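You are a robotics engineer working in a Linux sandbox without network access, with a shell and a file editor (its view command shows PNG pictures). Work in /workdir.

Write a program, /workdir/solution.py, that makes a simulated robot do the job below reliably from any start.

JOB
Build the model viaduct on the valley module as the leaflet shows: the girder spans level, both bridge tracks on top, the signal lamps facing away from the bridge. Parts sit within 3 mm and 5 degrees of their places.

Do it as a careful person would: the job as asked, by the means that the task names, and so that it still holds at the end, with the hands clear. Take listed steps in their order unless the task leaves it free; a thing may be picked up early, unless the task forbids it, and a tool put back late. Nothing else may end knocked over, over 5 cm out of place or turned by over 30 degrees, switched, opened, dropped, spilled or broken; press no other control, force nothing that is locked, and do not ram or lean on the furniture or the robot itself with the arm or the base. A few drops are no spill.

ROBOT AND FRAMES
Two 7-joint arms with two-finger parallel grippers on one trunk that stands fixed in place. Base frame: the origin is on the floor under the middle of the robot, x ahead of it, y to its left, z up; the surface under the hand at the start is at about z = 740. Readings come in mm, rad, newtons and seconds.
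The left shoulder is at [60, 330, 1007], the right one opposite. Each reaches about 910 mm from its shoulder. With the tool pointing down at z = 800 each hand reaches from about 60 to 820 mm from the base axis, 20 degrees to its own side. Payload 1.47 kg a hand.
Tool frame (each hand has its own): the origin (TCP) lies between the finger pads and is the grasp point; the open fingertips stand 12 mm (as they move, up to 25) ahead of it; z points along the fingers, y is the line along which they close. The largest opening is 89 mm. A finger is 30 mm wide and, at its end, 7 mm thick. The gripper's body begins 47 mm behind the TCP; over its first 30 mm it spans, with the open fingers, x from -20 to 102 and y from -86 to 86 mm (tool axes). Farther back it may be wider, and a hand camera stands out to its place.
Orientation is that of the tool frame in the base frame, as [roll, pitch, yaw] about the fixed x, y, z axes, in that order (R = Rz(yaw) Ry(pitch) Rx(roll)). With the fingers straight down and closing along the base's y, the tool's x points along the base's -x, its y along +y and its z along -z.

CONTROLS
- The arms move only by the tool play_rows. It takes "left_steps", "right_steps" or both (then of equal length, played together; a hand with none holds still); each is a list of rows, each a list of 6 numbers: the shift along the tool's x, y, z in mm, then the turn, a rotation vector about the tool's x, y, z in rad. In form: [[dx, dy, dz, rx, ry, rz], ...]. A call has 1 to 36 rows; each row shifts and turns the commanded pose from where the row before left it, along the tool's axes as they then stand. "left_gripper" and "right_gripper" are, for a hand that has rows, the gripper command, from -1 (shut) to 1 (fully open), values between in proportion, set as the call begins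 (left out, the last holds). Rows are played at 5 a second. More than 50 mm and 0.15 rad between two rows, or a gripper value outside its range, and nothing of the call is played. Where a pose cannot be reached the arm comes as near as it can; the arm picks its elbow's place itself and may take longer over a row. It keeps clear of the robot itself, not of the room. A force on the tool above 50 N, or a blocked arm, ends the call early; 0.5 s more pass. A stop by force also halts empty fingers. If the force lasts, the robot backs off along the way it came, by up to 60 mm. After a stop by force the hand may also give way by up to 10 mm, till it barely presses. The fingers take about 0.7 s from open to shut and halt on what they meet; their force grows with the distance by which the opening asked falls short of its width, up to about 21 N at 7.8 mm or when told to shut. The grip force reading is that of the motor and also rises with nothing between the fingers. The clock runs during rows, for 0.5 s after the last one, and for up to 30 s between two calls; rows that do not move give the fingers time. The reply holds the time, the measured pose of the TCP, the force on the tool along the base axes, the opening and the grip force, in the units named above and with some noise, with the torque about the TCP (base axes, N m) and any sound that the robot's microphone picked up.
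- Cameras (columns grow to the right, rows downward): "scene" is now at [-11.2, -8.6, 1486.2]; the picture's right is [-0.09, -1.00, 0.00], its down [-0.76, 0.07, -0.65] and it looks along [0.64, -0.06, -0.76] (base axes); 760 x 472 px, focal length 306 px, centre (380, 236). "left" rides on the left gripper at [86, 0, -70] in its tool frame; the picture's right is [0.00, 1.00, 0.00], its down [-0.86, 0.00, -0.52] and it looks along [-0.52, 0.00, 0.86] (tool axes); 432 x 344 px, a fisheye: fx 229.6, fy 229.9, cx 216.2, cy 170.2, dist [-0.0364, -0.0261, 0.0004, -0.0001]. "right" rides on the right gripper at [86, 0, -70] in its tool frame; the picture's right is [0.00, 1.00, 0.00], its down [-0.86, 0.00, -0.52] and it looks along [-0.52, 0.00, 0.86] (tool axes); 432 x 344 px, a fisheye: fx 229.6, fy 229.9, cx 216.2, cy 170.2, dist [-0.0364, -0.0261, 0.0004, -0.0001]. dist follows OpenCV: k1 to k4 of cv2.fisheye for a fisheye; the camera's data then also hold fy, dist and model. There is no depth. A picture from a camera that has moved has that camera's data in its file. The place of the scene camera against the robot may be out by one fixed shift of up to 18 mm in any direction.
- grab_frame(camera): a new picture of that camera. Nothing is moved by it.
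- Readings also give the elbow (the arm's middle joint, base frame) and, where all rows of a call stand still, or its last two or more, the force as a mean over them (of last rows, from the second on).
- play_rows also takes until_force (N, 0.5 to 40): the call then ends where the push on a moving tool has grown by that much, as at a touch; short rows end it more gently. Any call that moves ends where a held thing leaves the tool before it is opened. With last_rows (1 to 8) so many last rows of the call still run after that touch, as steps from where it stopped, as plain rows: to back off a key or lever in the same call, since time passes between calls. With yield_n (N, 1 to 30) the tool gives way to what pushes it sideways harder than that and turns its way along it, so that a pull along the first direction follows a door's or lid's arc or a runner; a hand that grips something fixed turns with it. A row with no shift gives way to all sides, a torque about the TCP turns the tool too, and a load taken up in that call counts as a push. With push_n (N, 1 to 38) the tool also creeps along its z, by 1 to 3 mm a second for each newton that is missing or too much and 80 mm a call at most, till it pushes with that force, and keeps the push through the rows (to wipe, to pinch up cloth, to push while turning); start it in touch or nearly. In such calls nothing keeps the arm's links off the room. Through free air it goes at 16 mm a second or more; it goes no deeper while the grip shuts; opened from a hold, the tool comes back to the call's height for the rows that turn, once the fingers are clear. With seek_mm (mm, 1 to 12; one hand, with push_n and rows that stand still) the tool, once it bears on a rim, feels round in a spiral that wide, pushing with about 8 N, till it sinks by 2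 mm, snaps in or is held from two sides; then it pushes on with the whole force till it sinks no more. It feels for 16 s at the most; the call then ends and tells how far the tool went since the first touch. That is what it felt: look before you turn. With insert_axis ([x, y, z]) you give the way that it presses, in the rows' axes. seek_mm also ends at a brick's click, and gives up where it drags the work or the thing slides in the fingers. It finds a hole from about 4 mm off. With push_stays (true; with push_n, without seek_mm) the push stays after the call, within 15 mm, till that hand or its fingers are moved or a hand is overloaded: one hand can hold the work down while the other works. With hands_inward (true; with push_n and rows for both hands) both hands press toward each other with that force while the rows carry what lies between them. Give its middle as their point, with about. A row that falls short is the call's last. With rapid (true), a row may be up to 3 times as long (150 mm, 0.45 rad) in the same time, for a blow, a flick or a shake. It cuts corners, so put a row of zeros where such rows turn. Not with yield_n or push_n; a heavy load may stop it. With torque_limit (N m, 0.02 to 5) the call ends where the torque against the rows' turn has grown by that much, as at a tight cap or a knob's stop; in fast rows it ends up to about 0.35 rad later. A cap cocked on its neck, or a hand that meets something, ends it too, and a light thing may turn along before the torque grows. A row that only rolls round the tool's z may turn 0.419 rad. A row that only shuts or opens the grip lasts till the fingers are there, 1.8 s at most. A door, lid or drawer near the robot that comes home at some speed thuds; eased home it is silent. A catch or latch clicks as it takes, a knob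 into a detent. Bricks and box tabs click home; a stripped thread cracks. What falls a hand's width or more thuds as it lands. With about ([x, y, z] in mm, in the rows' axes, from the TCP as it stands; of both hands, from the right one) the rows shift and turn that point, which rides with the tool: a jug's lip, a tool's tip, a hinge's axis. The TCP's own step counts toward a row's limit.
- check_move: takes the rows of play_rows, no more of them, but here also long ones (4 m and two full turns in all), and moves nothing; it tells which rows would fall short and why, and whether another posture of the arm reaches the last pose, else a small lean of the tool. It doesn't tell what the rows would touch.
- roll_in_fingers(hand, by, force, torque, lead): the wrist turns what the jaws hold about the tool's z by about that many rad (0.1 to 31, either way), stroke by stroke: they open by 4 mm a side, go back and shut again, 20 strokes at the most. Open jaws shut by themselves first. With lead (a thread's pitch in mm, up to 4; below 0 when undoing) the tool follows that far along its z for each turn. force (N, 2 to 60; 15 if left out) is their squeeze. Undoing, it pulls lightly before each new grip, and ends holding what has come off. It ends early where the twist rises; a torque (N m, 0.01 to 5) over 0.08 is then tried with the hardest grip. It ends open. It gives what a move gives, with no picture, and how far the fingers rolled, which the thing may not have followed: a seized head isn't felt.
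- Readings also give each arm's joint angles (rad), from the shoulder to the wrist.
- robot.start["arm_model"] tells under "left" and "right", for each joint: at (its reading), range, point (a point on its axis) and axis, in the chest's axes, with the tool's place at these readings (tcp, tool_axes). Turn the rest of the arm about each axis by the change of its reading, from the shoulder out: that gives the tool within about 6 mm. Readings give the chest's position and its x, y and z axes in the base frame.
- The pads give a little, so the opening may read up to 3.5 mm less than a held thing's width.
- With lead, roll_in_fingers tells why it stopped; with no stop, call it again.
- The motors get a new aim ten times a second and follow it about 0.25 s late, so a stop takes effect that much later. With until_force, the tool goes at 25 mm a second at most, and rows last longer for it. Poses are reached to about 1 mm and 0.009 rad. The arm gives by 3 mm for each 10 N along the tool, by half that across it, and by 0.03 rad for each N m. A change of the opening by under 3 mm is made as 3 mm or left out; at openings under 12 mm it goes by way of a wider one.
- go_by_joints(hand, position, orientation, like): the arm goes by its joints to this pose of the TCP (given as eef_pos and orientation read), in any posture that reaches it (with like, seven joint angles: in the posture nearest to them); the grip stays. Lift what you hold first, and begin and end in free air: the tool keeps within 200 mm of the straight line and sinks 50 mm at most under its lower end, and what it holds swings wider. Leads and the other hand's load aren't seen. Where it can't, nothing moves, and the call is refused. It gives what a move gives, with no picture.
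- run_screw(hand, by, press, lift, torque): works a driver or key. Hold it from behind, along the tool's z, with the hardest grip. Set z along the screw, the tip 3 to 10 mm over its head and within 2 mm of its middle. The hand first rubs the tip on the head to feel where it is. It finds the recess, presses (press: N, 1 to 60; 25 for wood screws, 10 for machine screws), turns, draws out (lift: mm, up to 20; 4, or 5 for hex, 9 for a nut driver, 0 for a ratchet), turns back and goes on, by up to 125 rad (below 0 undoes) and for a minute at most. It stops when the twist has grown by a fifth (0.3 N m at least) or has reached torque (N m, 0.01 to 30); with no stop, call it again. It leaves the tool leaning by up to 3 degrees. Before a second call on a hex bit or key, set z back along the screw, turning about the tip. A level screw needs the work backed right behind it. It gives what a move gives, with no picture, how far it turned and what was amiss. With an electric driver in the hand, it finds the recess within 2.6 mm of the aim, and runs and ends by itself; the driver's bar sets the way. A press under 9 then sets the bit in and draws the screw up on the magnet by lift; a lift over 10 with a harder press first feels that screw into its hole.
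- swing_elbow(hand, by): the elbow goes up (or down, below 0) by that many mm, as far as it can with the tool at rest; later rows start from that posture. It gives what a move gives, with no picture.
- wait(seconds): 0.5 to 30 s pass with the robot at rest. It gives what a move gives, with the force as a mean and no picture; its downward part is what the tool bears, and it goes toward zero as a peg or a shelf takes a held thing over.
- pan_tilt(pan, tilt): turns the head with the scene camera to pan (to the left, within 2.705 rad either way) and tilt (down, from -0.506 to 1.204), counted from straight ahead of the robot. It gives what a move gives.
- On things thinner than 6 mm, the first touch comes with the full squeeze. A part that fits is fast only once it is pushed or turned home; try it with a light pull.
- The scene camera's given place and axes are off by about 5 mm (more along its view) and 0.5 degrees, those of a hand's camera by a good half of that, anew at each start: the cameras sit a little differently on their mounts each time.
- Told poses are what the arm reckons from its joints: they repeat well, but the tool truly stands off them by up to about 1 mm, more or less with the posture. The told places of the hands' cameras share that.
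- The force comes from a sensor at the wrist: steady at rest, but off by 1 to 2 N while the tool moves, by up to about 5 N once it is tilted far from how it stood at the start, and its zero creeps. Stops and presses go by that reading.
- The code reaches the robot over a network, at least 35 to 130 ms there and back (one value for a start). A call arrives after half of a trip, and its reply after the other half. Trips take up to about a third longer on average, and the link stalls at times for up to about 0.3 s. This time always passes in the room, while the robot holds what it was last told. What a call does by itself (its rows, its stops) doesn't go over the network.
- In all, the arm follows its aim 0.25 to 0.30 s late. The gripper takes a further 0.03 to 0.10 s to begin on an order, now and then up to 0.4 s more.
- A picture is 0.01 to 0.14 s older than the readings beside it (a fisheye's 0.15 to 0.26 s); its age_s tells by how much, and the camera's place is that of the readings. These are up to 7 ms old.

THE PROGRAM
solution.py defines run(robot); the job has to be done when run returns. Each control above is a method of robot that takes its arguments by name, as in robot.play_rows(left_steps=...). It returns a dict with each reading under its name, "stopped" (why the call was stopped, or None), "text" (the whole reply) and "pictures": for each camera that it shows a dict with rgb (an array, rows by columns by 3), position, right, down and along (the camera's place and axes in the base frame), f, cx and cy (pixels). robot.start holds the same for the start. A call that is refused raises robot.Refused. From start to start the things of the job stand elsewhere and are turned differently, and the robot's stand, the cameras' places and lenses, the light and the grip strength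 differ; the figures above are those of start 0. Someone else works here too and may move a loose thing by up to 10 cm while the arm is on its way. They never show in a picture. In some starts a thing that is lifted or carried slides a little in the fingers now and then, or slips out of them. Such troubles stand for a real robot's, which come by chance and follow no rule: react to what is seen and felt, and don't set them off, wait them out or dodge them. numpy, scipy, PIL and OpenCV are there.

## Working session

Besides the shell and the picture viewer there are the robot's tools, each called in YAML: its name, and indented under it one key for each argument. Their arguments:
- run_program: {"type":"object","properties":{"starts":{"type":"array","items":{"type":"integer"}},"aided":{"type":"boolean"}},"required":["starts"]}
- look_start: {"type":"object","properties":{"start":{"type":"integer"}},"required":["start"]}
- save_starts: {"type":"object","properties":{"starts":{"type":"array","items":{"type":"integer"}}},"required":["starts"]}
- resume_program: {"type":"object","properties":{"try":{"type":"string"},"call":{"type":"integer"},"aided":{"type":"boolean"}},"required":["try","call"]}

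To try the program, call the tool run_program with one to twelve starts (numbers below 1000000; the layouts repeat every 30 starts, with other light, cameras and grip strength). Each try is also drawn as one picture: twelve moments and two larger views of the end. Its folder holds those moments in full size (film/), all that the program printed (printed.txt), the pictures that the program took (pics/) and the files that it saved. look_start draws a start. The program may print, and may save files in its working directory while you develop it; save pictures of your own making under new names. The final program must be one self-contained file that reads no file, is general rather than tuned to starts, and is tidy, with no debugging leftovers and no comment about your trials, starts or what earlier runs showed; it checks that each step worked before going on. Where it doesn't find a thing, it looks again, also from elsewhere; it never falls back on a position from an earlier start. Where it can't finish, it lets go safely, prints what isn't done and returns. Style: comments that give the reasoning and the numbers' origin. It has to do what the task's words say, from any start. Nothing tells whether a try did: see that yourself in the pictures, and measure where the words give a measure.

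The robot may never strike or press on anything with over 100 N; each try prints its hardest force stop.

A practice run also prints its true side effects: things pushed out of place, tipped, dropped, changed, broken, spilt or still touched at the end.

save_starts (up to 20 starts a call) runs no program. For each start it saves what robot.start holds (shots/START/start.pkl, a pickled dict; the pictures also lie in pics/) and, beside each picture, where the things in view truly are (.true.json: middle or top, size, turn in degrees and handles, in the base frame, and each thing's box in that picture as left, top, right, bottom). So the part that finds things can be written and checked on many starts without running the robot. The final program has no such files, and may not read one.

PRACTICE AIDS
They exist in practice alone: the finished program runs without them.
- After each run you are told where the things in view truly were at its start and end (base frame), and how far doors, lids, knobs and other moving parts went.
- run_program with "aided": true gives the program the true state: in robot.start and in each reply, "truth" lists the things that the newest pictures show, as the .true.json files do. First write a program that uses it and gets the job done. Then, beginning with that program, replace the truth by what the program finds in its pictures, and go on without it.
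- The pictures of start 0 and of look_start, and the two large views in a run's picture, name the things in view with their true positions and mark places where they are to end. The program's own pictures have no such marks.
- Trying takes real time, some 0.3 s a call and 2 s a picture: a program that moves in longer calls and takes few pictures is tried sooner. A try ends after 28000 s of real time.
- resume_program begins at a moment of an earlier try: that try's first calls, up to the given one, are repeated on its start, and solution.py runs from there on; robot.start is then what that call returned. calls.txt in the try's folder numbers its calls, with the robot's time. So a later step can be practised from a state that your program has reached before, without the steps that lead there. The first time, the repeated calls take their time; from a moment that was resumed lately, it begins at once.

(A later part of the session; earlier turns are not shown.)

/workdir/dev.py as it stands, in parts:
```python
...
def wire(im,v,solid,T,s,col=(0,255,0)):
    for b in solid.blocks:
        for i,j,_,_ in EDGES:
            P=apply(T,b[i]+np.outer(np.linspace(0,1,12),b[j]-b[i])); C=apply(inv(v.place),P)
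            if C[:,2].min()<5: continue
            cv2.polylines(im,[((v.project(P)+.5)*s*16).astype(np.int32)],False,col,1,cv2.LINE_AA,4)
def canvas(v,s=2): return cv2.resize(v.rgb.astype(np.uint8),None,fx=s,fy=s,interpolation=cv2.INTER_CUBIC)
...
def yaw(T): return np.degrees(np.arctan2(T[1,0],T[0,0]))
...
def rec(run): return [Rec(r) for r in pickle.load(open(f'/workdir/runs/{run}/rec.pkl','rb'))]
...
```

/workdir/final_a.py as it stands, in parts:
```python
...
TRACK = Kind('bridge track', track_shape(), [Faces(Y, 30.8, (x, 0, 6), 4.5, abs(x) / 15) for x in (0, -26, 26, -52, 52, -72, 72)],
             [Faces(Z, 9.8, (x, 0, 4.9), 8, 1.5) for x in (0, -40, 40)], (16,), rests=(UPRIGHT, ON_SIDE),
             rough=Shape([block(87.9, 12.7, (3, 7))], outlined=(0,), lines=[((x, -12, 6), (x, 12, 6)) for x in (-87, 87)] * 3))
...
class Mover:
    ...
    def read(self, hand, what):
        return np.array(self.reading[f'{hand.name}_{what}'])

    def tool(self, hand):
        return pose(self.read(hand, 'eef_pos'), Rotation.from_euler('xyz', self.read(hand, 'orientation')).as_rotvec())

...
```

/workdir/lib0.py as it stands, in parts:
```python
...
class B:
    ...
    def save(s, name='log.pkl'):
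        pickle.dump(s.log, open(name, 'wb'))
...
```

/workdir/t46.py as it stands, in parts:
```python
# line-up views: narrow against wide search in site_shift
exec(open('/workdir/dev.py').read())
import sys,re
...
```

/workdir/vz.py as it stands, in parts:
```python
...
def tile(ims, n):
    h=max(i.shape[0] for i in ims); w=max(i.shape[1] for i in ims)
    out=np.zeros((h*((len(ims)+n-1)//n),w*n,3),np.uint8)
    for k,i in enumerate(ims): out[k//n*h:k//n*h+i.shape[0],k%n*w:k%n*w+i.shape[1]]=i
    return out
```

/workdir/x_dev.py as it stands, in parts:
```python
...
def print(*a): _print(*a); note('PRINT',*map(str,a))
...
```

run_program:
  starts: [100,101,102,103,104,105,106,107,108,109]

```text
start 100: the program ran to its end; ended at 1690 s after 1029 calls; force stops 0; side effects: none; picture: runs/046_start100/film.png
truly, at the start (base frame, mm): short stone pier middle [602.0, -392.0, 774.0], turned -7.0 degrees; tall stone pier middle [786.0, 202.0, 790.0], turned -117.0 degrees; medium stone pier middle [695.0, 217.0, 782.0], turned -112.0 degrees; stone abutment middle [590.0, 203.0, 770.0], turned 123.0 degrees; bridge track middle [485.0, 28.0, 745.0], turned -99.0 degrees; track signal middle [503.0, 176.0, 781.0], turned 147.0 degrees; stone abutment middle [713.0, -360.0, 770.0], turned 93.0 degrees; bridge track middle [476.0, -178.0, 745.0], turned -88.0 degrees; track signal middle [459.0, -317.0, 781.0], turned -168.0 degrees; girder span middle [559.0, 80.0, 750.0], turned -90.0 degrees; girder span middle [547.0, -30.0, 750.0], turned -90.0 degrees; girder span middle [536.0, -147.0, 750.0], turned 92.0 degrees; girder span middle [512.0, -404.0, 750.0], turned 45.0 degrees; green plug middle [478.0, -540.0, 746.0], turned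 -90.0 degrees; green lead middle [365.0, -569.0, 743.0]; green plug middle [478.0, -598.0, 746.0], turned -90.0 degrees
truly, at the end (base frame, mm): short stone pier middle [647.0, -2.0, 820.0], turned -90.0 degrees; tall stone pier middle [647.0, -90.0, 804.0], turned -90.0 degrees; medium stone pier middle [647.0, -178.0, 812.0], turned -90.0 degrees; stone abutment middle [647.0, 86.0, 842.0], turned 91.0 degrees; bridge track middle [648.0, -11.0, 868.0], turned 90.0 degrees; track signal middle [503.0, 176.0, 781.0], turned 147.0 degrees; stone abutment middle [647.0, -266.0, 842.0], turned -90.0 degrees; bridge track middle [478.0, -177.0, 745.0], turned -91.0 degrees; track signal middle [459.0, -317.0, 781.0], turned -168.0 degrees; girder span middle [647.0, 42.0, 858.0], turned -90.0 degrees; girder span middle [648.0, -46.0, 858.0], turned -90.0 degrees; girder span middle [648.0, -134.0, 858.0], turned 90.0 degrees; girder span middle [648.0, -222.0, 858.0], turned 90.0 degrees; green lead middle [365.0, -569.0, 743.0]; green plug middle [478.0, -540.0, 746.0], turned -90.0 degrees; wheelset middle [530.0, 457.0, 754.0], turned -90.0 degrees
the abutment slipped out of the fingers
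the bridge track does not sit right
the bridge track does not sit right
the bridge track does not go in
the bridge track does not go in
something lies where the bridge track was to stand
something lies where the bridge track was to stand
something lies where the bridge track was to stand
the bridge track does not go in
something lies where the bridge track was to stand
something lies where the bridge track was to stand
something lies where the bridge track was to stand
Not done: step 11 (bridge track).
Not done: step 12 (signal).
Not done: step 13 (signal).

start 101: the program ran to its end; ended at 940 s after 616 calls; force stops 0; side effects: none; picture: runs/046_start101/film.png
truly, at the start (base frame, mm): short stone pier middle [490.0, -243.0, 774.0], turned 38.0 degrees; tall stone pier middle [479.0, 242.0, 790.0], turned 116.0 degrees; medium stone pier middle [568.0, 338.0, 782.0], turned -124.0 degrees; stone abutment middle [677.0, 379.0, 770.0], turned -118.0 degrees; bridge track middle [437.0, 60.0, 745.0], turned -95.0 degrees; track signal middle [405.0, 213.0, 781.0], turned 177.0 degrees; stone abutment middle [541.0, -322.0, 770.0], turned -155.0 degrees; bridge track middle [424.0, -141.0, 745.0], turned -84.0 degrees; track signal middle [417.0, -286.0, 781.0], turned -152.0 degrees; girder span middle [501.0, 138.0, 750.0], turned -93.0 degrees; girder span middle [499.0, 7.0, 750.0], turned -97.0 degrees; girder span middle [513.0, -97.0, 750.0], turned -93.0 degrees; girder span middle [460.0, -354.0, 750.0], turned 132.0 degrees; valley module middle [597.0, -40.0, 808.0], turned -90.0 degrees; viaduct leaflet middle [732.0, -40.0, 885.0], turned -90.0 degrees; green plug middle [428.0, -490.0, 746.0], turned -90.0 degrees
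truly, at the end (base frame, mm): short stone pier middle [597.0, 47.0, 820.0], turned 90.0 degrees; tall stone pier middle [597.0, -40.0, 804.0], turned 90.0 degrees; medium stone pier middle [597.0, -128.0, 812.0], turned -90.0 degrees; stone abutment middle [597.0, 135.0, 842.0], turned 90.0 degrees; bridge track middle [597.0, 48.0, 868.0], turned -90.0 degrees; track signal middle [564.0, 169.0, 909.0], turned 90.0 degrees; stone abutment middle [597.0, -216.0, 842.0], turned -90.0 degrees; bridge track middle [597.0, -129.0, 868.0], turned -90.0 degrees; track signal middle [630.0, -249.0, 909.0], turned -89.0 degrees; girder span middle [597.0, 91.0, 858.0], turned -90.0 degrees; girder span middle [597.0, 4.0, 858.0], turned -90.0 degrees; girder span middle [597.0, -84.0, 858.0], turned -90.0 degrees; girder span middle [597.0, -172.0, 858.0], turned 90.0 degrees; green lead middle [314.0, -519.0, 743.0]; green plug middle [428.0, -490.0, 746.0], turned -90.0 degrees; green plug middle [428.0, -548.0, 746.0], turned -90.0 degrees

start 102: the program ran to its end; ended at 884 s after 568 calls; force stops 0; side effects: none; picture: runs/046_start102/film.png
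truly, at the start (base frame, mm): short stone pier middle [766.0, -332.0, 774.0], turned -37.0 degrees; tall stone pier middle [468.0, 248.0, 790.0], turned 39.0 degrees; medium stone pier middle [742.0, 276.0, 782.0], turned -81.0 degrees; stone abutment middle [661.0, 233.0, 770.0], turned 176.0 degrees; bridge track middle [463.0, 79.0, 745.0], turned -94.0 degrees; track signal middle [551.0, 165.0, 781.0], turned 171.0 degrees; stone abutment middle [512.0, -318.0, 770.0], turned -79.0 degrees; bridge track middle [462.0, -166.0, 745.0], turned -87.0 degrees; track signal middle [561.0, -177.0, 781.0], turned -167.0 degrees; girder span middle [553.0, 256.0, 750.0], turned 168.0 degrees; girder span middle [539.0, 21.0, 750.0], turned -73.0 degrees; girder span middle [520.0, -141.0, 750.0], turned -89.0 degrees; girder span middle [732.0, -417.0, 750.0], turned 119.0 degrees; green plug middle [478.0, -490.0, 746.0], turned -90.0 degrees; green lead middle [364.0, -519.0, 743.0]; valley module middle [647.0, -40.0, 808.0], turned -90.0 degrees
truly, at the end (base frame, mm): short stone pier middle [647.0, 48.0, 820.0], turned -90.0 degrees; tall stone pier middle [647.0, -41.0, 804.0], turned 90.0 degrees; medium stone pier middle [647.0, -128.0, 812.0], turned -90.0 degrees; stone abutment middle [647.0, 136.0, 842.0], turned 90.0 degrees; bridge track middle [648.0, 48.0, 868.0], turned -90.0 degrees; track signal middle [614.0, 169.0, 909.0], turned 90.0 degrees; stone abutment middle [647.0, -216.0, 842.0], turned -90.0 degrees; bridge track middle [647.0, -129.0, 868.0], turned -90.0 degrees; track signal middle [680.0, -250.0, 909.0], turned -91.0 degrees; girder span middle [647.0, 92.0, 858.0], turned 90.0 degrees; girder span middle [647.0, 3.0, 858.0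], turned -90.0 degrees; girder span middle [647.0, -84.0, 858.0], turned -90.0 degrees; girder span middle [647.0, -172.0, 858.0], turned 90.0 degrees; green lead middle [364.0, -519.0, 743.0]; green plug middle [478.0, -490.0, 746.0], turned -90.0 degrees; green plug middle [478.0, -548.0, 746.0], turned -90.0 degrees

start 103: the program ran to its end; ended at 892 s after 583 calls; force stops 0; side effects: none; picture: runs/046_start103/film.png
truly, at the start (base frame, mm): short stone pier middle [535.0, -304.0, 774.0], turned 67.0 degrees; tall stone pier middle [477.0, 210.0, 790.0], turned -156.0 degrees; medium stone pier middle [544.0, 237.0, 782.0], turned 10.0 degrees; stone abutment middle [663.0, 227.0, 770.0], turned -122.0 degrees; bridge track middle [418.0, 58.0, 745.0], turned -93.0 degrees; track signal middle [404.0, 200.0, 781.0], turned -173.0 degrees; stone abutment middle [498.0, -231.0, 770.0], turned 144.0 degrees; bridge track middle [430.0, -144.0, 745.0], turned -91.0 degrees; track signal middle [504.0, -353.0, 781.0], turned 153.0 degrees; girder span middle [481.0, 127.0, 750.0], turned 85.0 degrees; girder span middle [496.0, 10.0, 750.0], turned -92.0 degrees; girder span middle [508.0, -126.0, 750.0], turned -100.0 degrees; girder span middle [444.0, -379.0, 750.0], turned -59.0 degrees; valley module middle [597.0, -40.0, 808.0], turned -90.0 degrees; green plug middle [428.0, -490.0, 746.0], turned -90.0 degrees; viaduct leaflet middle [732.0, -40.0, 885.0], turned -90.0 degrees
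truly, at the end (base frame, mm): short stone pier middle [597.0, 48.0, 820.0], turned -90.0 degrees; tall stone pier middle [597.0, -40.0, 804.0], turned -90.0 degrees; medium stone pier middle [597.0, -128.0, 812.0], turned -90.0 degrees; stone abutment middle [597.0, 136.0, 842.0], turned 90.0 degrees; bridge track middle [598.0, 49.0, 868.0], turned -90.0 degrees; track signal middle [564.0, 169.0, 909.0], turned 91.0 degrees; stone abutment middle [597.0, -216.0, 842.0], turned -90.0 degrees; bridge track middle [597.0, -129.0, 868.0], turned -90.0 degrees; track signal middle [630.0, -249.0, 909.0], turned -90.0 degrees; girder span middle [597.0, 92.0, 858.0], turned 90.0 degrees; girder span middle [597.0, 4.0, 858.0], turned -90.0 degrees; girder span middle [597.0, -84.0, 858.0], turned -90.0 degrees; girder span middle [597.0, -172.0, 858.0], turned -90.0 degrees; green lead middle [315.0, -519.0, 743.0]; green plug middle [428.0, -490.0, 746.0], turned -90.0 degrees; green plug middle [428.0, -548.0, 746.0], turned -90.0 degrees

start 104: the program ran to its end; ended at 965 s after 610 calls; force stops 0; side effects: none; picture: runs/046_start104/film.png
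truly, at the start (base frame, mm): short stone pier middle [497.0, -385.0, 774.0], turned 49.0 degrees; tall stone pier middle [775.0, 241.0, 790.0], turned 58.0 degrees; medium stone pier middle [683.0, 332.0, 782.0], turned 34.0 degrees; stone abutment middle [476.0, 248.0, 770.0], turned 58.0 degrees; bridge track middle [465.0, 80.0, 745.0], turned 75.0 degrees; track signal middle [513.0, 200.0, 781.0], turned -162.0 degrees; stone abutment middle [702.0, -348.0, 770.0], turned 35.0 degrees; bridge track middle [475.0, -112.0, 745.0], turned 89.0 degrees; track signal middle [532.0, -311.0, 781.0], turned -169.0 degrees; girder span middle [589.0, 245.0, 750.0], turned -140.0 degrees; girder span middle [554.0, -6.0, 750.0], turned -74.0 degrees; girder span middle [540.0, -200.0, 750.0], turned -93.0 degrees; girder span middle [587.0, -367.0, 750.0], turned 168.0 degrees; valley module middle [647.0, -40.0, 808.0], turned -90.0 degrees; green plug middle [478.0, -490.0, 746.0], turned -90.0 degrees; green lead middle [364.0, -519.0, 743.0]
truly, at the end (base frame, mm): short stone pier middle [647.0, 47.0, 820.0], turned 90.0 degrees; tall stone pier middle [647.0, -40.0, 804.0], turned 90.0 degrees; medium stone pier middle [647.0, -128.0, 812.0], turned 90.0 degrees; stone abutment middle [647.0, 136.0, 842.0], turned 90.0 degrees; bridge track middle [647.0, 47.0, 868.0], turned 90.0 degrees; track signal middle [614.0, 168.0, 909.0], turned 89.0 degrees; stone abutment middle [647.0, -216.0, 842.0], turned -90.0 degrees; bridge track middle [648.0, -129.0, 868.0], turned -90.0 degrees; track signal middle [680.0, -250.0, 909.0], turned -90.0 degrees; girder span middle [647.0, 91.0, 858.0], turned -90.0 degrees; girder span middle [647.0, 4.0, 858.0],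 turned -90.0 degrees; girder span middle [647.0, -84.0, 858.0], turned -90.0 degrees; girder span middle [647.0, -172.0, 858.0], turned 90.0 degrees; green lead middle [364.0, -519.0, 743.0]; green plug middle [478.0, -490.0, 746.0], turned -90.0 degrees; green plug middle [478.0, -548.0, 746.0], turned -90.0 degrees

start 105: the program ran to its end; ended at 1047 s after 665 calls; force stops 0; side effects: none; picture: runs/046_start105/film.png
truly, at the start (base frame, mm): short stone pier middle [549.0, -385.0, 774.0], turned 72.0 degrees; tall stone pier middle [798.0, 262.0, 790.0], turned -146.0 degrees; medium stone pier middle [691.0, 346.0, 782.0], turned -96.0 degrees; stone abutment middle [697.0, 221.0, 770.0], turned -76.0 degrees; bridge track middle [488.0, 72.0, 745.0], turned -82.0 degrees; track signal middle [526.0, 188.0, 781.0], turned 171.0 degrees; stone abutment middle [489.0, -369.0, 770.0], turned 64.0 degrees; bridge track middle [507.0, -150.0, 745.0], turned 101.0 degrees; track signal middle [611.0, -365.0, 781.0], turned -167.0 degrees; girder span middle [532.0, 277.0, 750.0], turned -82.0 degrees; girder span middle [558.0, 47.0, 750.0], turned -87.0 degrees; girder span middle [562.0, -303.0, 750.0], turned -97.0 degrees; girder span middle [735.0, -331.0, 750.0], turned 43.0 degrees; valley module middle [647.0, -40.0, 808.0], turned -90.0 degrees; wheelset middle [530.0, 374.0, 754.0], turned -90.0 degrees; wheelset middle [530.0, 418.0, 754.0], turned -90.0 degrees
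truly, at the end (base frame, mm): short stone pier middle [647.0, 47.0, 820.0], turned 90.0 degrees; tall stone pier middle [647.0, -40.0, 804.0], turned -90.0 degrees; medium stone pier middle [647.0, -129.0, 812.0], turned -90.0 degrees; stone abutment middle [647.0, 136.0, 842.0], turned 90.0 degrees; bridge track middle [648.0, 48.0, 868.0], turned -90.0 degrees; track signal middle [614.0, 169.0, 909.0], turned 89.0 degrees; stone abutment middle [647.0, -216.0, 842.0], turned -90.0 degrees; bridge track middle [648.0, -129.0, 868.0], turned 90.0 degrees; track signal middle [680.0, -250.0, 909.0], turned -90.0 degrees; girder span middle [647.0, 92.0, 858.0], turned -90.0 degrees; girder span middle [648.0, 3.0, 858.0], turned -90.0 degrees; girder span middle [648.0, -84.0, 858.0], turned -90.0 degrees; girder span middle [648.0, -172.0, 858.0], turned 90.0 degrees; green lead middle [364.0, -519.0, 743.0]; green plug middle [478.0, -490.0, 746.0], turned -90.0 degrees; green plug middle [478.0, -548.0, 746.0], turned -90.0 degrees
the girder span has been moved

start 106: the program ran to its end; ended at 925 s after 568 calls; force stops 0; side effects: none; picture: runs/046_start106/film.png
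truly, at the start (base frame, mm): short stone pier middle [522.0, -241.0, 774.0], turned 164.0 degrees; tall stone pier middle [712.0, 296.0, 790.0], turned -76.0 degrees; medium stone pier middle [532.0, 103.0, 782.0], turned -136.0 degrees; stone abutment middle [644.0, 189.0, 770.0], turned -110.0 degrees; bridge track middle [474.0, 28.0, 745.0], turned -91.0 degrees; track signal middle [590.0, 170.0, 781.0], turned 179.0 degrees; stone abutment middle [485.0, -442.0, 770.0], turned -76.0 degrees; bridge track middle [466.0, -179.0, 745.0], turned -91.0 degrees; track signal middle [495.0, -307.0, 781.0], turned -179.0 degrees; girder span middle [531.0, 189.0, 750.0], turned 93.0 degrees; girder span middle [559.0, -15.0, 750.0], turned -81.0 degrees; girder span middle [564.0, -131.0, 750.0], turned -93.0 degrees; girder span middle [647.0, -398.0, 750.0], turned -124.0 degrees; green plug middle [478.0, -540.0, 746.0], turned -90.0 degrees; valley module middle [647.0, -90.0, 808.0], turned -90.0 degrees; green lead middle [364.0, -569.0, 743.0]
truly, at the end (base frame, mm): short stone pier middle [647.0, -2.0, 820.0], turned -90.0 degrees; tall stone pier middle [647.0, -90.0, 804.0], turned 90.0 degrees; medium stone pier middle [647.0, -178.0, 812.0], turned -90.0 degrees; stone abutment middle [647.0, 86.0, 842.0], turned 90.0 degrees; bridge track middle [647.0, -1.0, 868.0], turned 90.0 degrees; track signal middle [614.0, 119.0, 909.0], turned 90.0 degrees; stone abutment middle [647.0, -266.0, 842.0], turned -90.0 degrees; bridge track middle [647.0, -179.0, 868.0], turned -90.0 degrees; track signal middle [680.0, -299.0, 909.0], turned -90.0 degrees; girder span middle [647.0, 42.0, 858.0], turned 90.0 degrees; girder span middle [647.0, -46.0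, 858.0], turned -90.0 degrees; girder span middle [647.0, -134.0, 858.0], turned -90.0 degrees; girder span middle [647.0, -222.0, 858.0], turned -90.0 degrees; green lead middle [364.0, -569.0, 743.0]; green plug middle [478.0, -540.0, 746.0], turned -90.0 degrees; wheelset middle [530.0, 456.0, 754.0], turned -90.0 degrees

start 107: the program ran to its end; ended at 1001 s after 652 calls; force stops 0; side effects: none; picture: runs/046_start107/film.png
truly, at the start (base frame, mm): short stone pier middle [425.0, -384.0, 774.0], turned 61.0 degrees; tall stone pier middle [567.0, 191.0, 790.0], turned -108.0 degrees; medium stone pier middle [665.0, 187.0, 782.0], turned -81.0 degrees; stone abutment middle [443.0, 264.0, 770.0], turned 32.0 degrees; bridge track middle [409.0, 5.0, 745.0], turned -88.0 degrees; track signal middle [509.0, 171.0, 781.0], turned 173.0 degrees; stone abutment middle [713.0, -375.0, 770.0], turned 6.0 degrees; bridge track middle [416.0, -205.0, 745.0], turned 81.0 degrees; track signal middle [497.0, -384.0, 781.0], turned 162.0 degrees; girder span middle [470.0, 75.0, 750.0], turned -79.0 degrees; girder span middle [510.0, -40.0, 750.0], turned -81.0 degrees; girder span middle [484.0, -184.0, 750.0], turned -77.0 degrees; girder span middle [645.0, -414.0, 750.0], turned 123.0 degrees; valley module middle [597.0, -90.0, 808.0], turned -90.0 degrees; viaduct leaflet middle [732.0, -90.0, 885.0], turned -90.0 degrees; green plug middle [428.0, -540.0, 746.0], turned -90.0 degrees
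truly, at the end (base frame, mm): short stone pier middle [597.0, -2.0, 820.0], turned 90.0 degrees; tall stone pier middle [597.0, -90.0, 804.0], turned -90.0 degrees; medium stone pier middle [597.0, -178.0, 812.0], turned -90.0 degrees; stone abutment middle [597.0, 86.0, 842.0], turned 90.0 degrees; bridge track middle [597.0, -1.0, 868.0], turned -90.0 degrees; track signal middle [564.0, 119.0, 909.0], turned 91.0 degrees; stone abutment middle [597.0, -266.0, 842.0], turned -90.0 degrees; bridge track middle [598.0, -179.0, 868.0], turned 90.0 degrees; track signal middle [630.0, -299.0, 909.0], turned -90.0 degrees; girder span middle [597.0, 42.0, 858.0], turned -90.0 degrees; girder span middle [597.0, -46.0, 858.0], turned -90.0 degrees; girder span middle [597.0, -134.0, 858.0], turned -90.0 degrees; girder span middle [598.0, -222.0, 858.0], turned 90.0 degrees; green lead middle [315.0, -569.0, 743.0]; green plug middle [428.0, -540.0, 746.0], turned -90.0 degrees; wheelset middle [480.0, 457.0, 754.0], turned -90.0 degrees
the bridge track slipped out of the fingers

start 108: the program ran to its end; ended at 912 s after 576 calls; force stops 0; side effects: none; picture: runs/046_start108/film.png
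truly, at the start (base frame, mm): short stone pier middle [483.0, -425.0, 774.0], turned -82.0 degrees; tall stone pier middle [677.0, 130.0, 790.0], turned -99.0 degrees; medium stone pier middle [616.0, 165.0, 782.0], turned -88.0 degrees; stone abutment middle [513.0, 160.0, 770.0], turned -145.0 degrees; bridge track middle [472.0, -50.0, 745.0], turned -84.0 degrees; track signal middle [566.0, 163.0, 781.0], turned 162.0 degrees; stone abutment middle [678.0, -432.0, 770.0], turned 167.0 degrees; bridge track middle [478.0, -248.0, 745.0], turned -98.0 degrees; track signal middle [553.0, -430.0, 781.0], turned -170.0 degrees; girder span middle [744.0, 195.0, 750.0], turned 162.0 degrees; girder span middle [544.0, -11.0, 750.0], turned 82.0 degrees; girder span middle [551.0, -175.0, 750.0], turned -97.0 degrees; girder span middle [547.0, -333.0, 750.0], turned -87.0 degrees; wheelset middle [530.0, 275.0, 754.0], turned -90.0 degrees; green plug middle [478.0, -590.0, 746.0], turned -90.0 degrees; green lead middle [365.0, -619.0, 743.0]
truly, at the end (base frame, mm): short stone pier middle [647.0, -52.0, 820.0], turned -90.0 degrees; tall stone pier middle [647.0, -140.0, 804.0], turned -90.0 degrees; medium stone pier middle [647.0, -228.0, 812.0], turned -90.0 degrees; stone abutment middle [647.0, 36.0, 842.0], turned 90.0 degrees; bridge track middle [647.0, -51.0, 868.0], turned -90.0 degrees; track signal middle [614.0, 69.0, 909.0], turned 90.0 degrees; stone abutment middle [647.0, -316.0, 842.0], turned -90.0 degrees; bridge track middle [647.0, -229.0, 868.0], turned -90.0 degrees; track signal middle [680.0, -349.0, 909.0], turned -90.0 degrees; girder span middle [647.0, -8.0, 858.0], turned 90.0 degrees; girder span middle [647.0, -96.0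, 858.0], turned 90.0 degrees; girder span middle [647.0, -184.0, 858.0], turned -90.0 degrees; girder span middle [647.0, -272.0, 858.0], turned -90.0 degrees; green lead middle [365.0, -619.0, 743.0]; green plug middle [478.0, -590.0, 746.0], turned -90.0 degrees; wheelset middle [530.0, 407.0, 754.0], turned -90.0 degrees

start 109: the program ran to its end; ended at 977 s after 611 calls; force stops 0; side effects: none; picture: runs/046_start109/film.png
truly, at the start (base frame, mm): short stone pier middle [489.0, -346.0, 774.0], turned 138.0 degrees; tall stone pier middle [563.0, 201.0, 790.0], turned 15.0 degrees; medium stone pier middle [655.0, 276.0, 782.0], turned 45.0 degrees; stone abutment middle [780.0, 294.0, 770.0], turned 81.0 degrees; bridge track middle [489.0, 58.0, 745.0], turned -83.0 degrees; track signal middle [506.0, 206.0, 781.0], turned -143.0 degrees; stone abutment middle [636.0, -319.0, 770.0], turned -86.0 degrees; bridge track middle [473.0, -148.0, 745.0], turned -74.0 degrees; track signal middle [556.0, -317.0, 781.0], turned -155.0 degrees; girder span middle [549.0, 280.0, 750.0], turned -17.0 degrees; girder span middle [555.0, 35.0, 750.0], turned -96.0 degrees; girder span middle [549.0, -89.0, 750.0], turned -93.0 degrees; girder span middle [544.0, -226.0, 750.0], turned -88.0 degrees; green plug middle [478.0, -490.0, 746.0], turned -90.0 degrees; valley module middle [647.0, -40.0, 808.0], turned -90.0 degrees; green lead middle [364.0, -519.0, 743.0]
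truly, at the end (base frame, mm): short stone pier middle [647.0, 47.0, 820.0], turned -90.0 degrees; tall stone pier middle [647.0, -40.0, 804.0], turned 90.0 degrees; medium stone pier middle [647.0, -128.0, 812.0], turned 90.0 degrees; stone abutment middle [647.0, 135.0, 842.0], turned 90.0 degrees; bridge track middle [648.0, 48.0, 868.0], turned -90.0 degrees; track signal middle [614.0, 168.0, 909.0], turned 90.0 degrees; stone abutment middle [647.0, -216.0, 842.0], turned -90.0 degrees; bridge track middle [648.0, -129.0, 868.0], turned 90.0 degrees; track signal middle [680.0, -249.0, 909.0], turned -90.0 degrees; girder span middle [648.0, 92.0, 858.0], turned -90.0 degrees; girder span middle [647.0, 4.0, 858.0], turned -90.0 degrees; girder span middle [647.0, -84.0, 858.0], turned -90.0 degrees; girder span middle [647.0, -172.0, 858.0], turned -90.0 degrees; green lead middle [364.0, -519.0, 743.0]; green plug middle [478.0, -490.0, 746.0], turned -90.0 degrees; green plug middle [478.0, -548.0, 746.0], turned -90.0 degrees
```

```bash
cd /workdir; awk '/MOVE bridge track/,0' runs/046_start100/notes.txt | cut -c1-260 | sed -e 's/| near [a-z ]*0\.[5-9][0-9]//g' -e 's/\(| #[0-9]* \)\{4,\}/| … /g' | head -44; python3 notes.py 046_start100 | sed -e "s/ SLID\[[^]]*\]/ S/g" | cut -c1-1800
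```

```text
MOVE bridge track right 1.19 30.80 0.00 True 821.50 | #125 
  confirm bridge track [0.4 0.1] 0.68 | #126
  confirm bridge track [0.1 0.1] 0.68
  shut 30.70 27.30 [0.0 -0.7 -0.1] | #127 | hold [0.3 -0.0 -0.1] [-0.1 0.1 -0.1] 0.66  | #128 | hold [0.1 0.1 -0.2] [-0.1 0.1 -0.0] 0.69  | off [-0.2 0.1 35.5] [-0.2 1.3 -3.1]
  down 16 [0.2 0.1 15.9] False [0.4 -0.4 -0.2] [70.0 50.0 -20.0] | #129 | hold [0.2 0.0 -0.1] [-0.1 0.1 -0.0] 0.66  | off [-0.4 0.0 16.3] [-0.7 1.4 -3.1]
  down -1.50 [0.2 2.1 3.0] False [-0.4 -0.9 5.0] [450.0 120.0 20.0] | #130 | #131
  left [-5.1 0.1 4.3] [0.2 3.7 0.1] 0.72
PRINT the bridge track does not sit right
MOVE bridge track right 1.42 30.80 3.72 True 868.90 | #132 
  confirm bridge track [0.2 0.0] 0.74 | #133
  confirm bridge track [0.2 0.0] 0.75
  shut 30.70 27.70 [0.0 -0.5 -0.4] | #134 | hold [0.1 -0.1 -0.7] [-0.1 0.0 -0.1] 0.75  | #135 | hold [0.1 0.0 -0.8] [-0.2 0.0 -0.1] 0.77  | off [0.3 -0.4 35.1] [-4.3 0.1 -2.3]
  down 16 [0.5 0.2 16.2] False [0.2 -0.4 -0.5] [70.0 30.0 -20.0] | #136 | hold [0.3 -0.0 -0.9] [-0.1 0.1 -0.1] 0.76  | off [-0.1 0.3 15.9] [-4.0 1.0 -2.3]
  down -1.50 [1.0 1.8 3.3] False [1.2 0.3 4.4] [270.0 50.0 -120.0] | #137 | hold [-0.3 0.1 -0.1] [0.1 3.1 -0.1] 0.76 SLID | off [-2.3 0.5 12.7] [6.0 54.9 1.6] | #138 | hold [0.2 -0.0 0.3] [0.1 0.1 0.1] 0.77  | off [0.9 -0.3 15.4] [0.5 3.1 0.7]
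  down -1.50 [-0.1 0.4 3.2] False [-0.4 -0.2 6.6] [80.0 100.0 -40.0] | #139 | hold [-0.0 0.2 1.0] [0.0 3.8 0.0] 0.75 SLID | off [0.3 -0.1 11.8] [-2.1 64.5 -6.6] | #140 | hold [-0.2 -0.3 0.0] [-0.1 0.1 -0.1] 0.76  | off [-0.3 0.1 16.1] [0.1 3.4 0.6]
  down -1.50 [0.5 2.6 3.0] False [-0.4 -0.9 6.2] [100.0 110.0 -10.0] | #141 | #142
  left [3.5 0.2 3.7] [0.2 4.3 -0.1] 0.72
PRINT the bridge track does not sit right
MOVE bridge track right 1.41 30.80 0.35 True 935.20 | #143 
  confirm bridge track [0.4 0.1] 0.75 | #144
  confirm bridge track [0.3 0.1] 0.75
  shut 31.20 27.60 [0.2 -0.7 -0.3] | #145 | hold [-0.1 -0.1 -0.8] [0.1 -0.2 0.2] 0.72  | #146 | hold [1.5 0.4 -1.0] [-0.1 -0.4 0.1] 0.80  | off [-0.2 0.6 34.1] [-0.7 -3.8 5.5]
  down 16 [-0.1 0.1 16.1] False [0.3 -1.0 -0.6] [180.0 60.0 -30.0] | #147 | hold [1.3 0.4 -0.8] [-0.0 -0.5 0.1] 0.82  | off [0.8 0.1 16.8] [-0.0 -5.0 4.9]
  down -1.50 [0.0 1.0 0.6] False [0.3 -0.5 1.3] [-120.0 50.0 -20.0] | #148 | #149
  left [1.1 -0.5 0.3] [-0.8 0.2 0.1] 0.73
MOVE bridge track right 1.14 30.80 0.08 True 977.40 | #150 
  confirm bridge track [0.5 0.1] 0.83 | #151
  confirm bridge track [0.2 0.0] 0.89
  shut 30.70 27.80 [0.3 -0.7 -0.4] | #152 | hold [0.1 0.3 -0.1] [0.2 0.2 -0.1] 0.89  | #153 | hold [-0.3 0.6 -0.1] [0.2 0.2 -0.1] 0.89  | off [-0.9 0.1 35.5] [1.9 3.4 -0.0]
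  down 16 [-0.2 -0.5 15.5] False [0.2 -0.6 -0.9] [110.0 30.0 -30.0] | #154 | hold [-0.0 0.1 -0.3] [0.2 0.2 -0.1] 0.88  | off [0.1 -0.4 16.2] [1.1 3.8 -0.3]
  down -1.50 [0.3 -1.5 8.7] True [0.3 -0.8 0.5] [230.0 0.0 -40.0] | #155 | hold [-0.0 0.4 -0.2] [0.1 0.2 -0.0] 0.89  | off [-1.2 0.3 14.9] [5.4 1.0 2.5]
  down -1.50 [0.6 -0.0 8.9] True [0.0 -0.6 0.3] [240.0 20.0 -10.0] | #156 | hold [0.0 0.2 -0.1] [0.1 0.2 -0.1] 0.89  | off [0.3 0.2 15.1] [5.7 0.7 3.5]
  down -1.50 [0.3 -2.7 7.4] True [0.3 -0.9 -0.8] [180.0 50.0 -20.0] | #157 | hold [0.1 0.2 -0.2] [0.1 -0.6 -0.0] 0.89  | off [-2.2 -0.9 16.0] [-4.6 -40.6 3.2] | #158 | hold [0.1 0.3 0.1] [0.1 -0.5 -0.1] 0.87  | off [0.4 0.0 16.3] [-1.1 0.2 -3.4]
  down -1.50 [-0.5 -1.1 8.2] True [-0.1 -0.8 0.5] [180.0 -10.0 -20.0] | #159 | hold [0.1 0.4 0.3] [0.2 -1.4 -0.1] 0.89 SLID | off [-1.6 1.4 15.1] [1.7 -15.4 5.3]
  down -1.50 [1.1 -1.3 6.7] True [0.0 -0.6 0.4] [240.0 -20.0 -40.0] | #160 | hold [0.4 -0.3 0.3] [0.1 -1.2 0.1] 0.88 SLID | off [-1.2 -0.7 15.8] [3.3 -34.0 0.1] | #161 | hold [-0.2 0.2 -0.2] [0.1 0.0 -0.0] 0.88  | off [-0.9 0.5 15.6] [3.1 17.6 -3.1]
  down -1.50 [0.5 0.1 7.4] True [0.0 -0.7 0.6] [230.0 10.0 -20.0] | #162 | hold [-0.1 0.2 0.2] [0.1 -1.1 -0.0] 0.86  | off [-1.0 0.5 15.7] [1.9 -19.3 2.4]
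  down -1.50 [0.5 -2.9 6.0] True [-0.2 -0.8 1.6] [290.0 30.0 -10.0] | #163 | hold [-0.0 0.3 0.0] [0.1 -2.6 0.0] 0.86 SLID | off [-2.1 0.3 15.7] [3.0 -45.2 -0.6] | #164 | hold [0.2 0.1 0.3] [0.0 0.0 -0.0] 0.88  | off [0.8 0.9 15.5] [3.8 10.0 4.7]
  down -1.50 [-0.4 0.3 7.3] True [0.4 -0.6 0.3] [190.0 90.0 -30.0]
PRINT the bridge track does not go in | #165 | hold [0.4 -0.1 0.5] [-0.0 -1.7 0.0] 0.85 SLID | off [0.5 -0.0 115.8] [1.1 -31.1 -4.5] | #166 | hold [-0.3 0.0 0.1] [-0.1 -0.0 -0.0] 0.85  | off [-0.0 -0.0 115.2] [0.7 -0.4 -1.2]
  down [1.0 0.9 1.4] | #167 | #168
  left [0.8 -1.0 0.3] [-0.4 0.1 -0.1] 0.85 | … | #188
survey 20 [647.0 -89.6] 0.00 0.80
  found signal 0.80 [459.6 -316.0 740.3] [-0.0 0.0 1.0]
  found signal 0.72 [503.4 175.9 740.4] [0.0 0.0 1.0]
start100: <S bri0.58 0.81> abul38/10T#23 . . <the abutment slipped out of the fingers#39> <S bri0.58 0.55 0.64> abur38/10#63 S . tall24/20#77 stuck 8.1,7.8 medl24/30#85 S . . . . brir31/0#125 LEFT(-5.1 0.1 4.3|0.2 3.7 0.1|0.72) <the bridge track does not sit right> brir31/4#132 S LEFT(3.5 0.2 3.7|0.2 4.3 -0.1|0.72) <the bridge track does not sit right> . brir31/0#150 stuck 8.7,8.9,7.4,8.2,6.7,7.4,6.0,7.3 S <the bridge track does not go in#165> <S > brir31/0#189 stuck 8.2,6.0,5.5,5.3,5.1,5.2,5.0 S <the bridge track does not go in#208> <something lies where the bridge track was to stand#210> <something lies where the bridge track was to stand#211> <something lies where the bridge track was to stand#212> <S > brir31/0#235 stuck 8.1,5.3,5.3,4.8,5.0,4.5,4.8,4.4 S <the bridge track does not go in#255> <something lies where the bridge track was to stand#257> <something lies where the bridge track was to stand#258> <something lies where the bridge track was to stand#259> <Not done: step 11 (bridge track).> <Not done: step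 12 (signal).> <Not done: step 13 (signal).>
```

```bash
cd /workdir; grep -A3 'found bridge' runs/046_start100/notes.txt | cut -c1-150 | grep -E 'bridge|left' | head -12; grep -E 'built bridge' runs/046_start100/notes.txt; cat > t47.py <<'E'
exec(open('/workdir/dev.py').read())
R=rec('046_start100'); ims=[]
for i,pi in ((126,None),(128,None),(130,-1),(131,-1),(148,-1),(149,-1)):
    r=R[i]; v=r['view']; im=canvas(v,1.5)
    if r['held']: w=v.tool@r['hold']
    elif pi: w=r['parts'][-1][1]
    else: w=max((w for n,w,b in r['parts'] if n=='bridge track'),key=lambda w:w[1,3]); print(w[:3,3],yaw(w))
    wire(im,v,TRACK.hull,w,1.5,(0,255,0)); im=np.ascontiguousarray(im[::-1,::-1]); cv2.putText(im,str(i),(5,20),0,.7,(0,255,255),2); ims.append(im)
vz.save('a',vz.tile(ims,3))
E
OMP_NUM_THREADS=1 python3 t47.py
```

```text
  found bridge track 0.70 [476.8 -177.1 739.9] [0.0 0.0 1.0]
  found bridge track 0.58 [484.1 27.2 740.8] [0.0 -0.0 1.0] | #21 | #22
  left [-1.3 -0.1 -0.5] [1.7 0.5 0.1] 0.81
MOVE abutment left 2.39 38 9.94 False 130.60 | #23 | near medium pier 0.82 | near signal 0.65 | near girder span 0.63 | near abutment 0.72
  found bridge track 0.70 [476.6 -177.2 740.2] [0.0 -0.0 1.0]
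  found bridge track 0.58 [484.0 27.0 740.6] [0.0 -0.0 1.0] | #59 | #60
  left [0.2 12.4 0.5] [11.1 0.9 -0.4] 0.55 | #61 | #62
  left [0.2 12.9 0.4] [0.3 0.5 0.1] 0.64
  found bridge track 0.71 [477.7 -176.1 740.4] [-0.0 0.0 1.0]
  built bridge track [0.8 0.5] 0.60 True
  found bridge track 0.71 [475.8 -175.8 739.9] [0.0 0.0 1.0]
  built bridge track [0.9 3.0] 0.56 True
  built bridge track [0.8 0.5] 0.60 True
  built bridge track [0.9 3.0] 0.56 True
[496.6  24.5 740.1] -99.02876420182868
```

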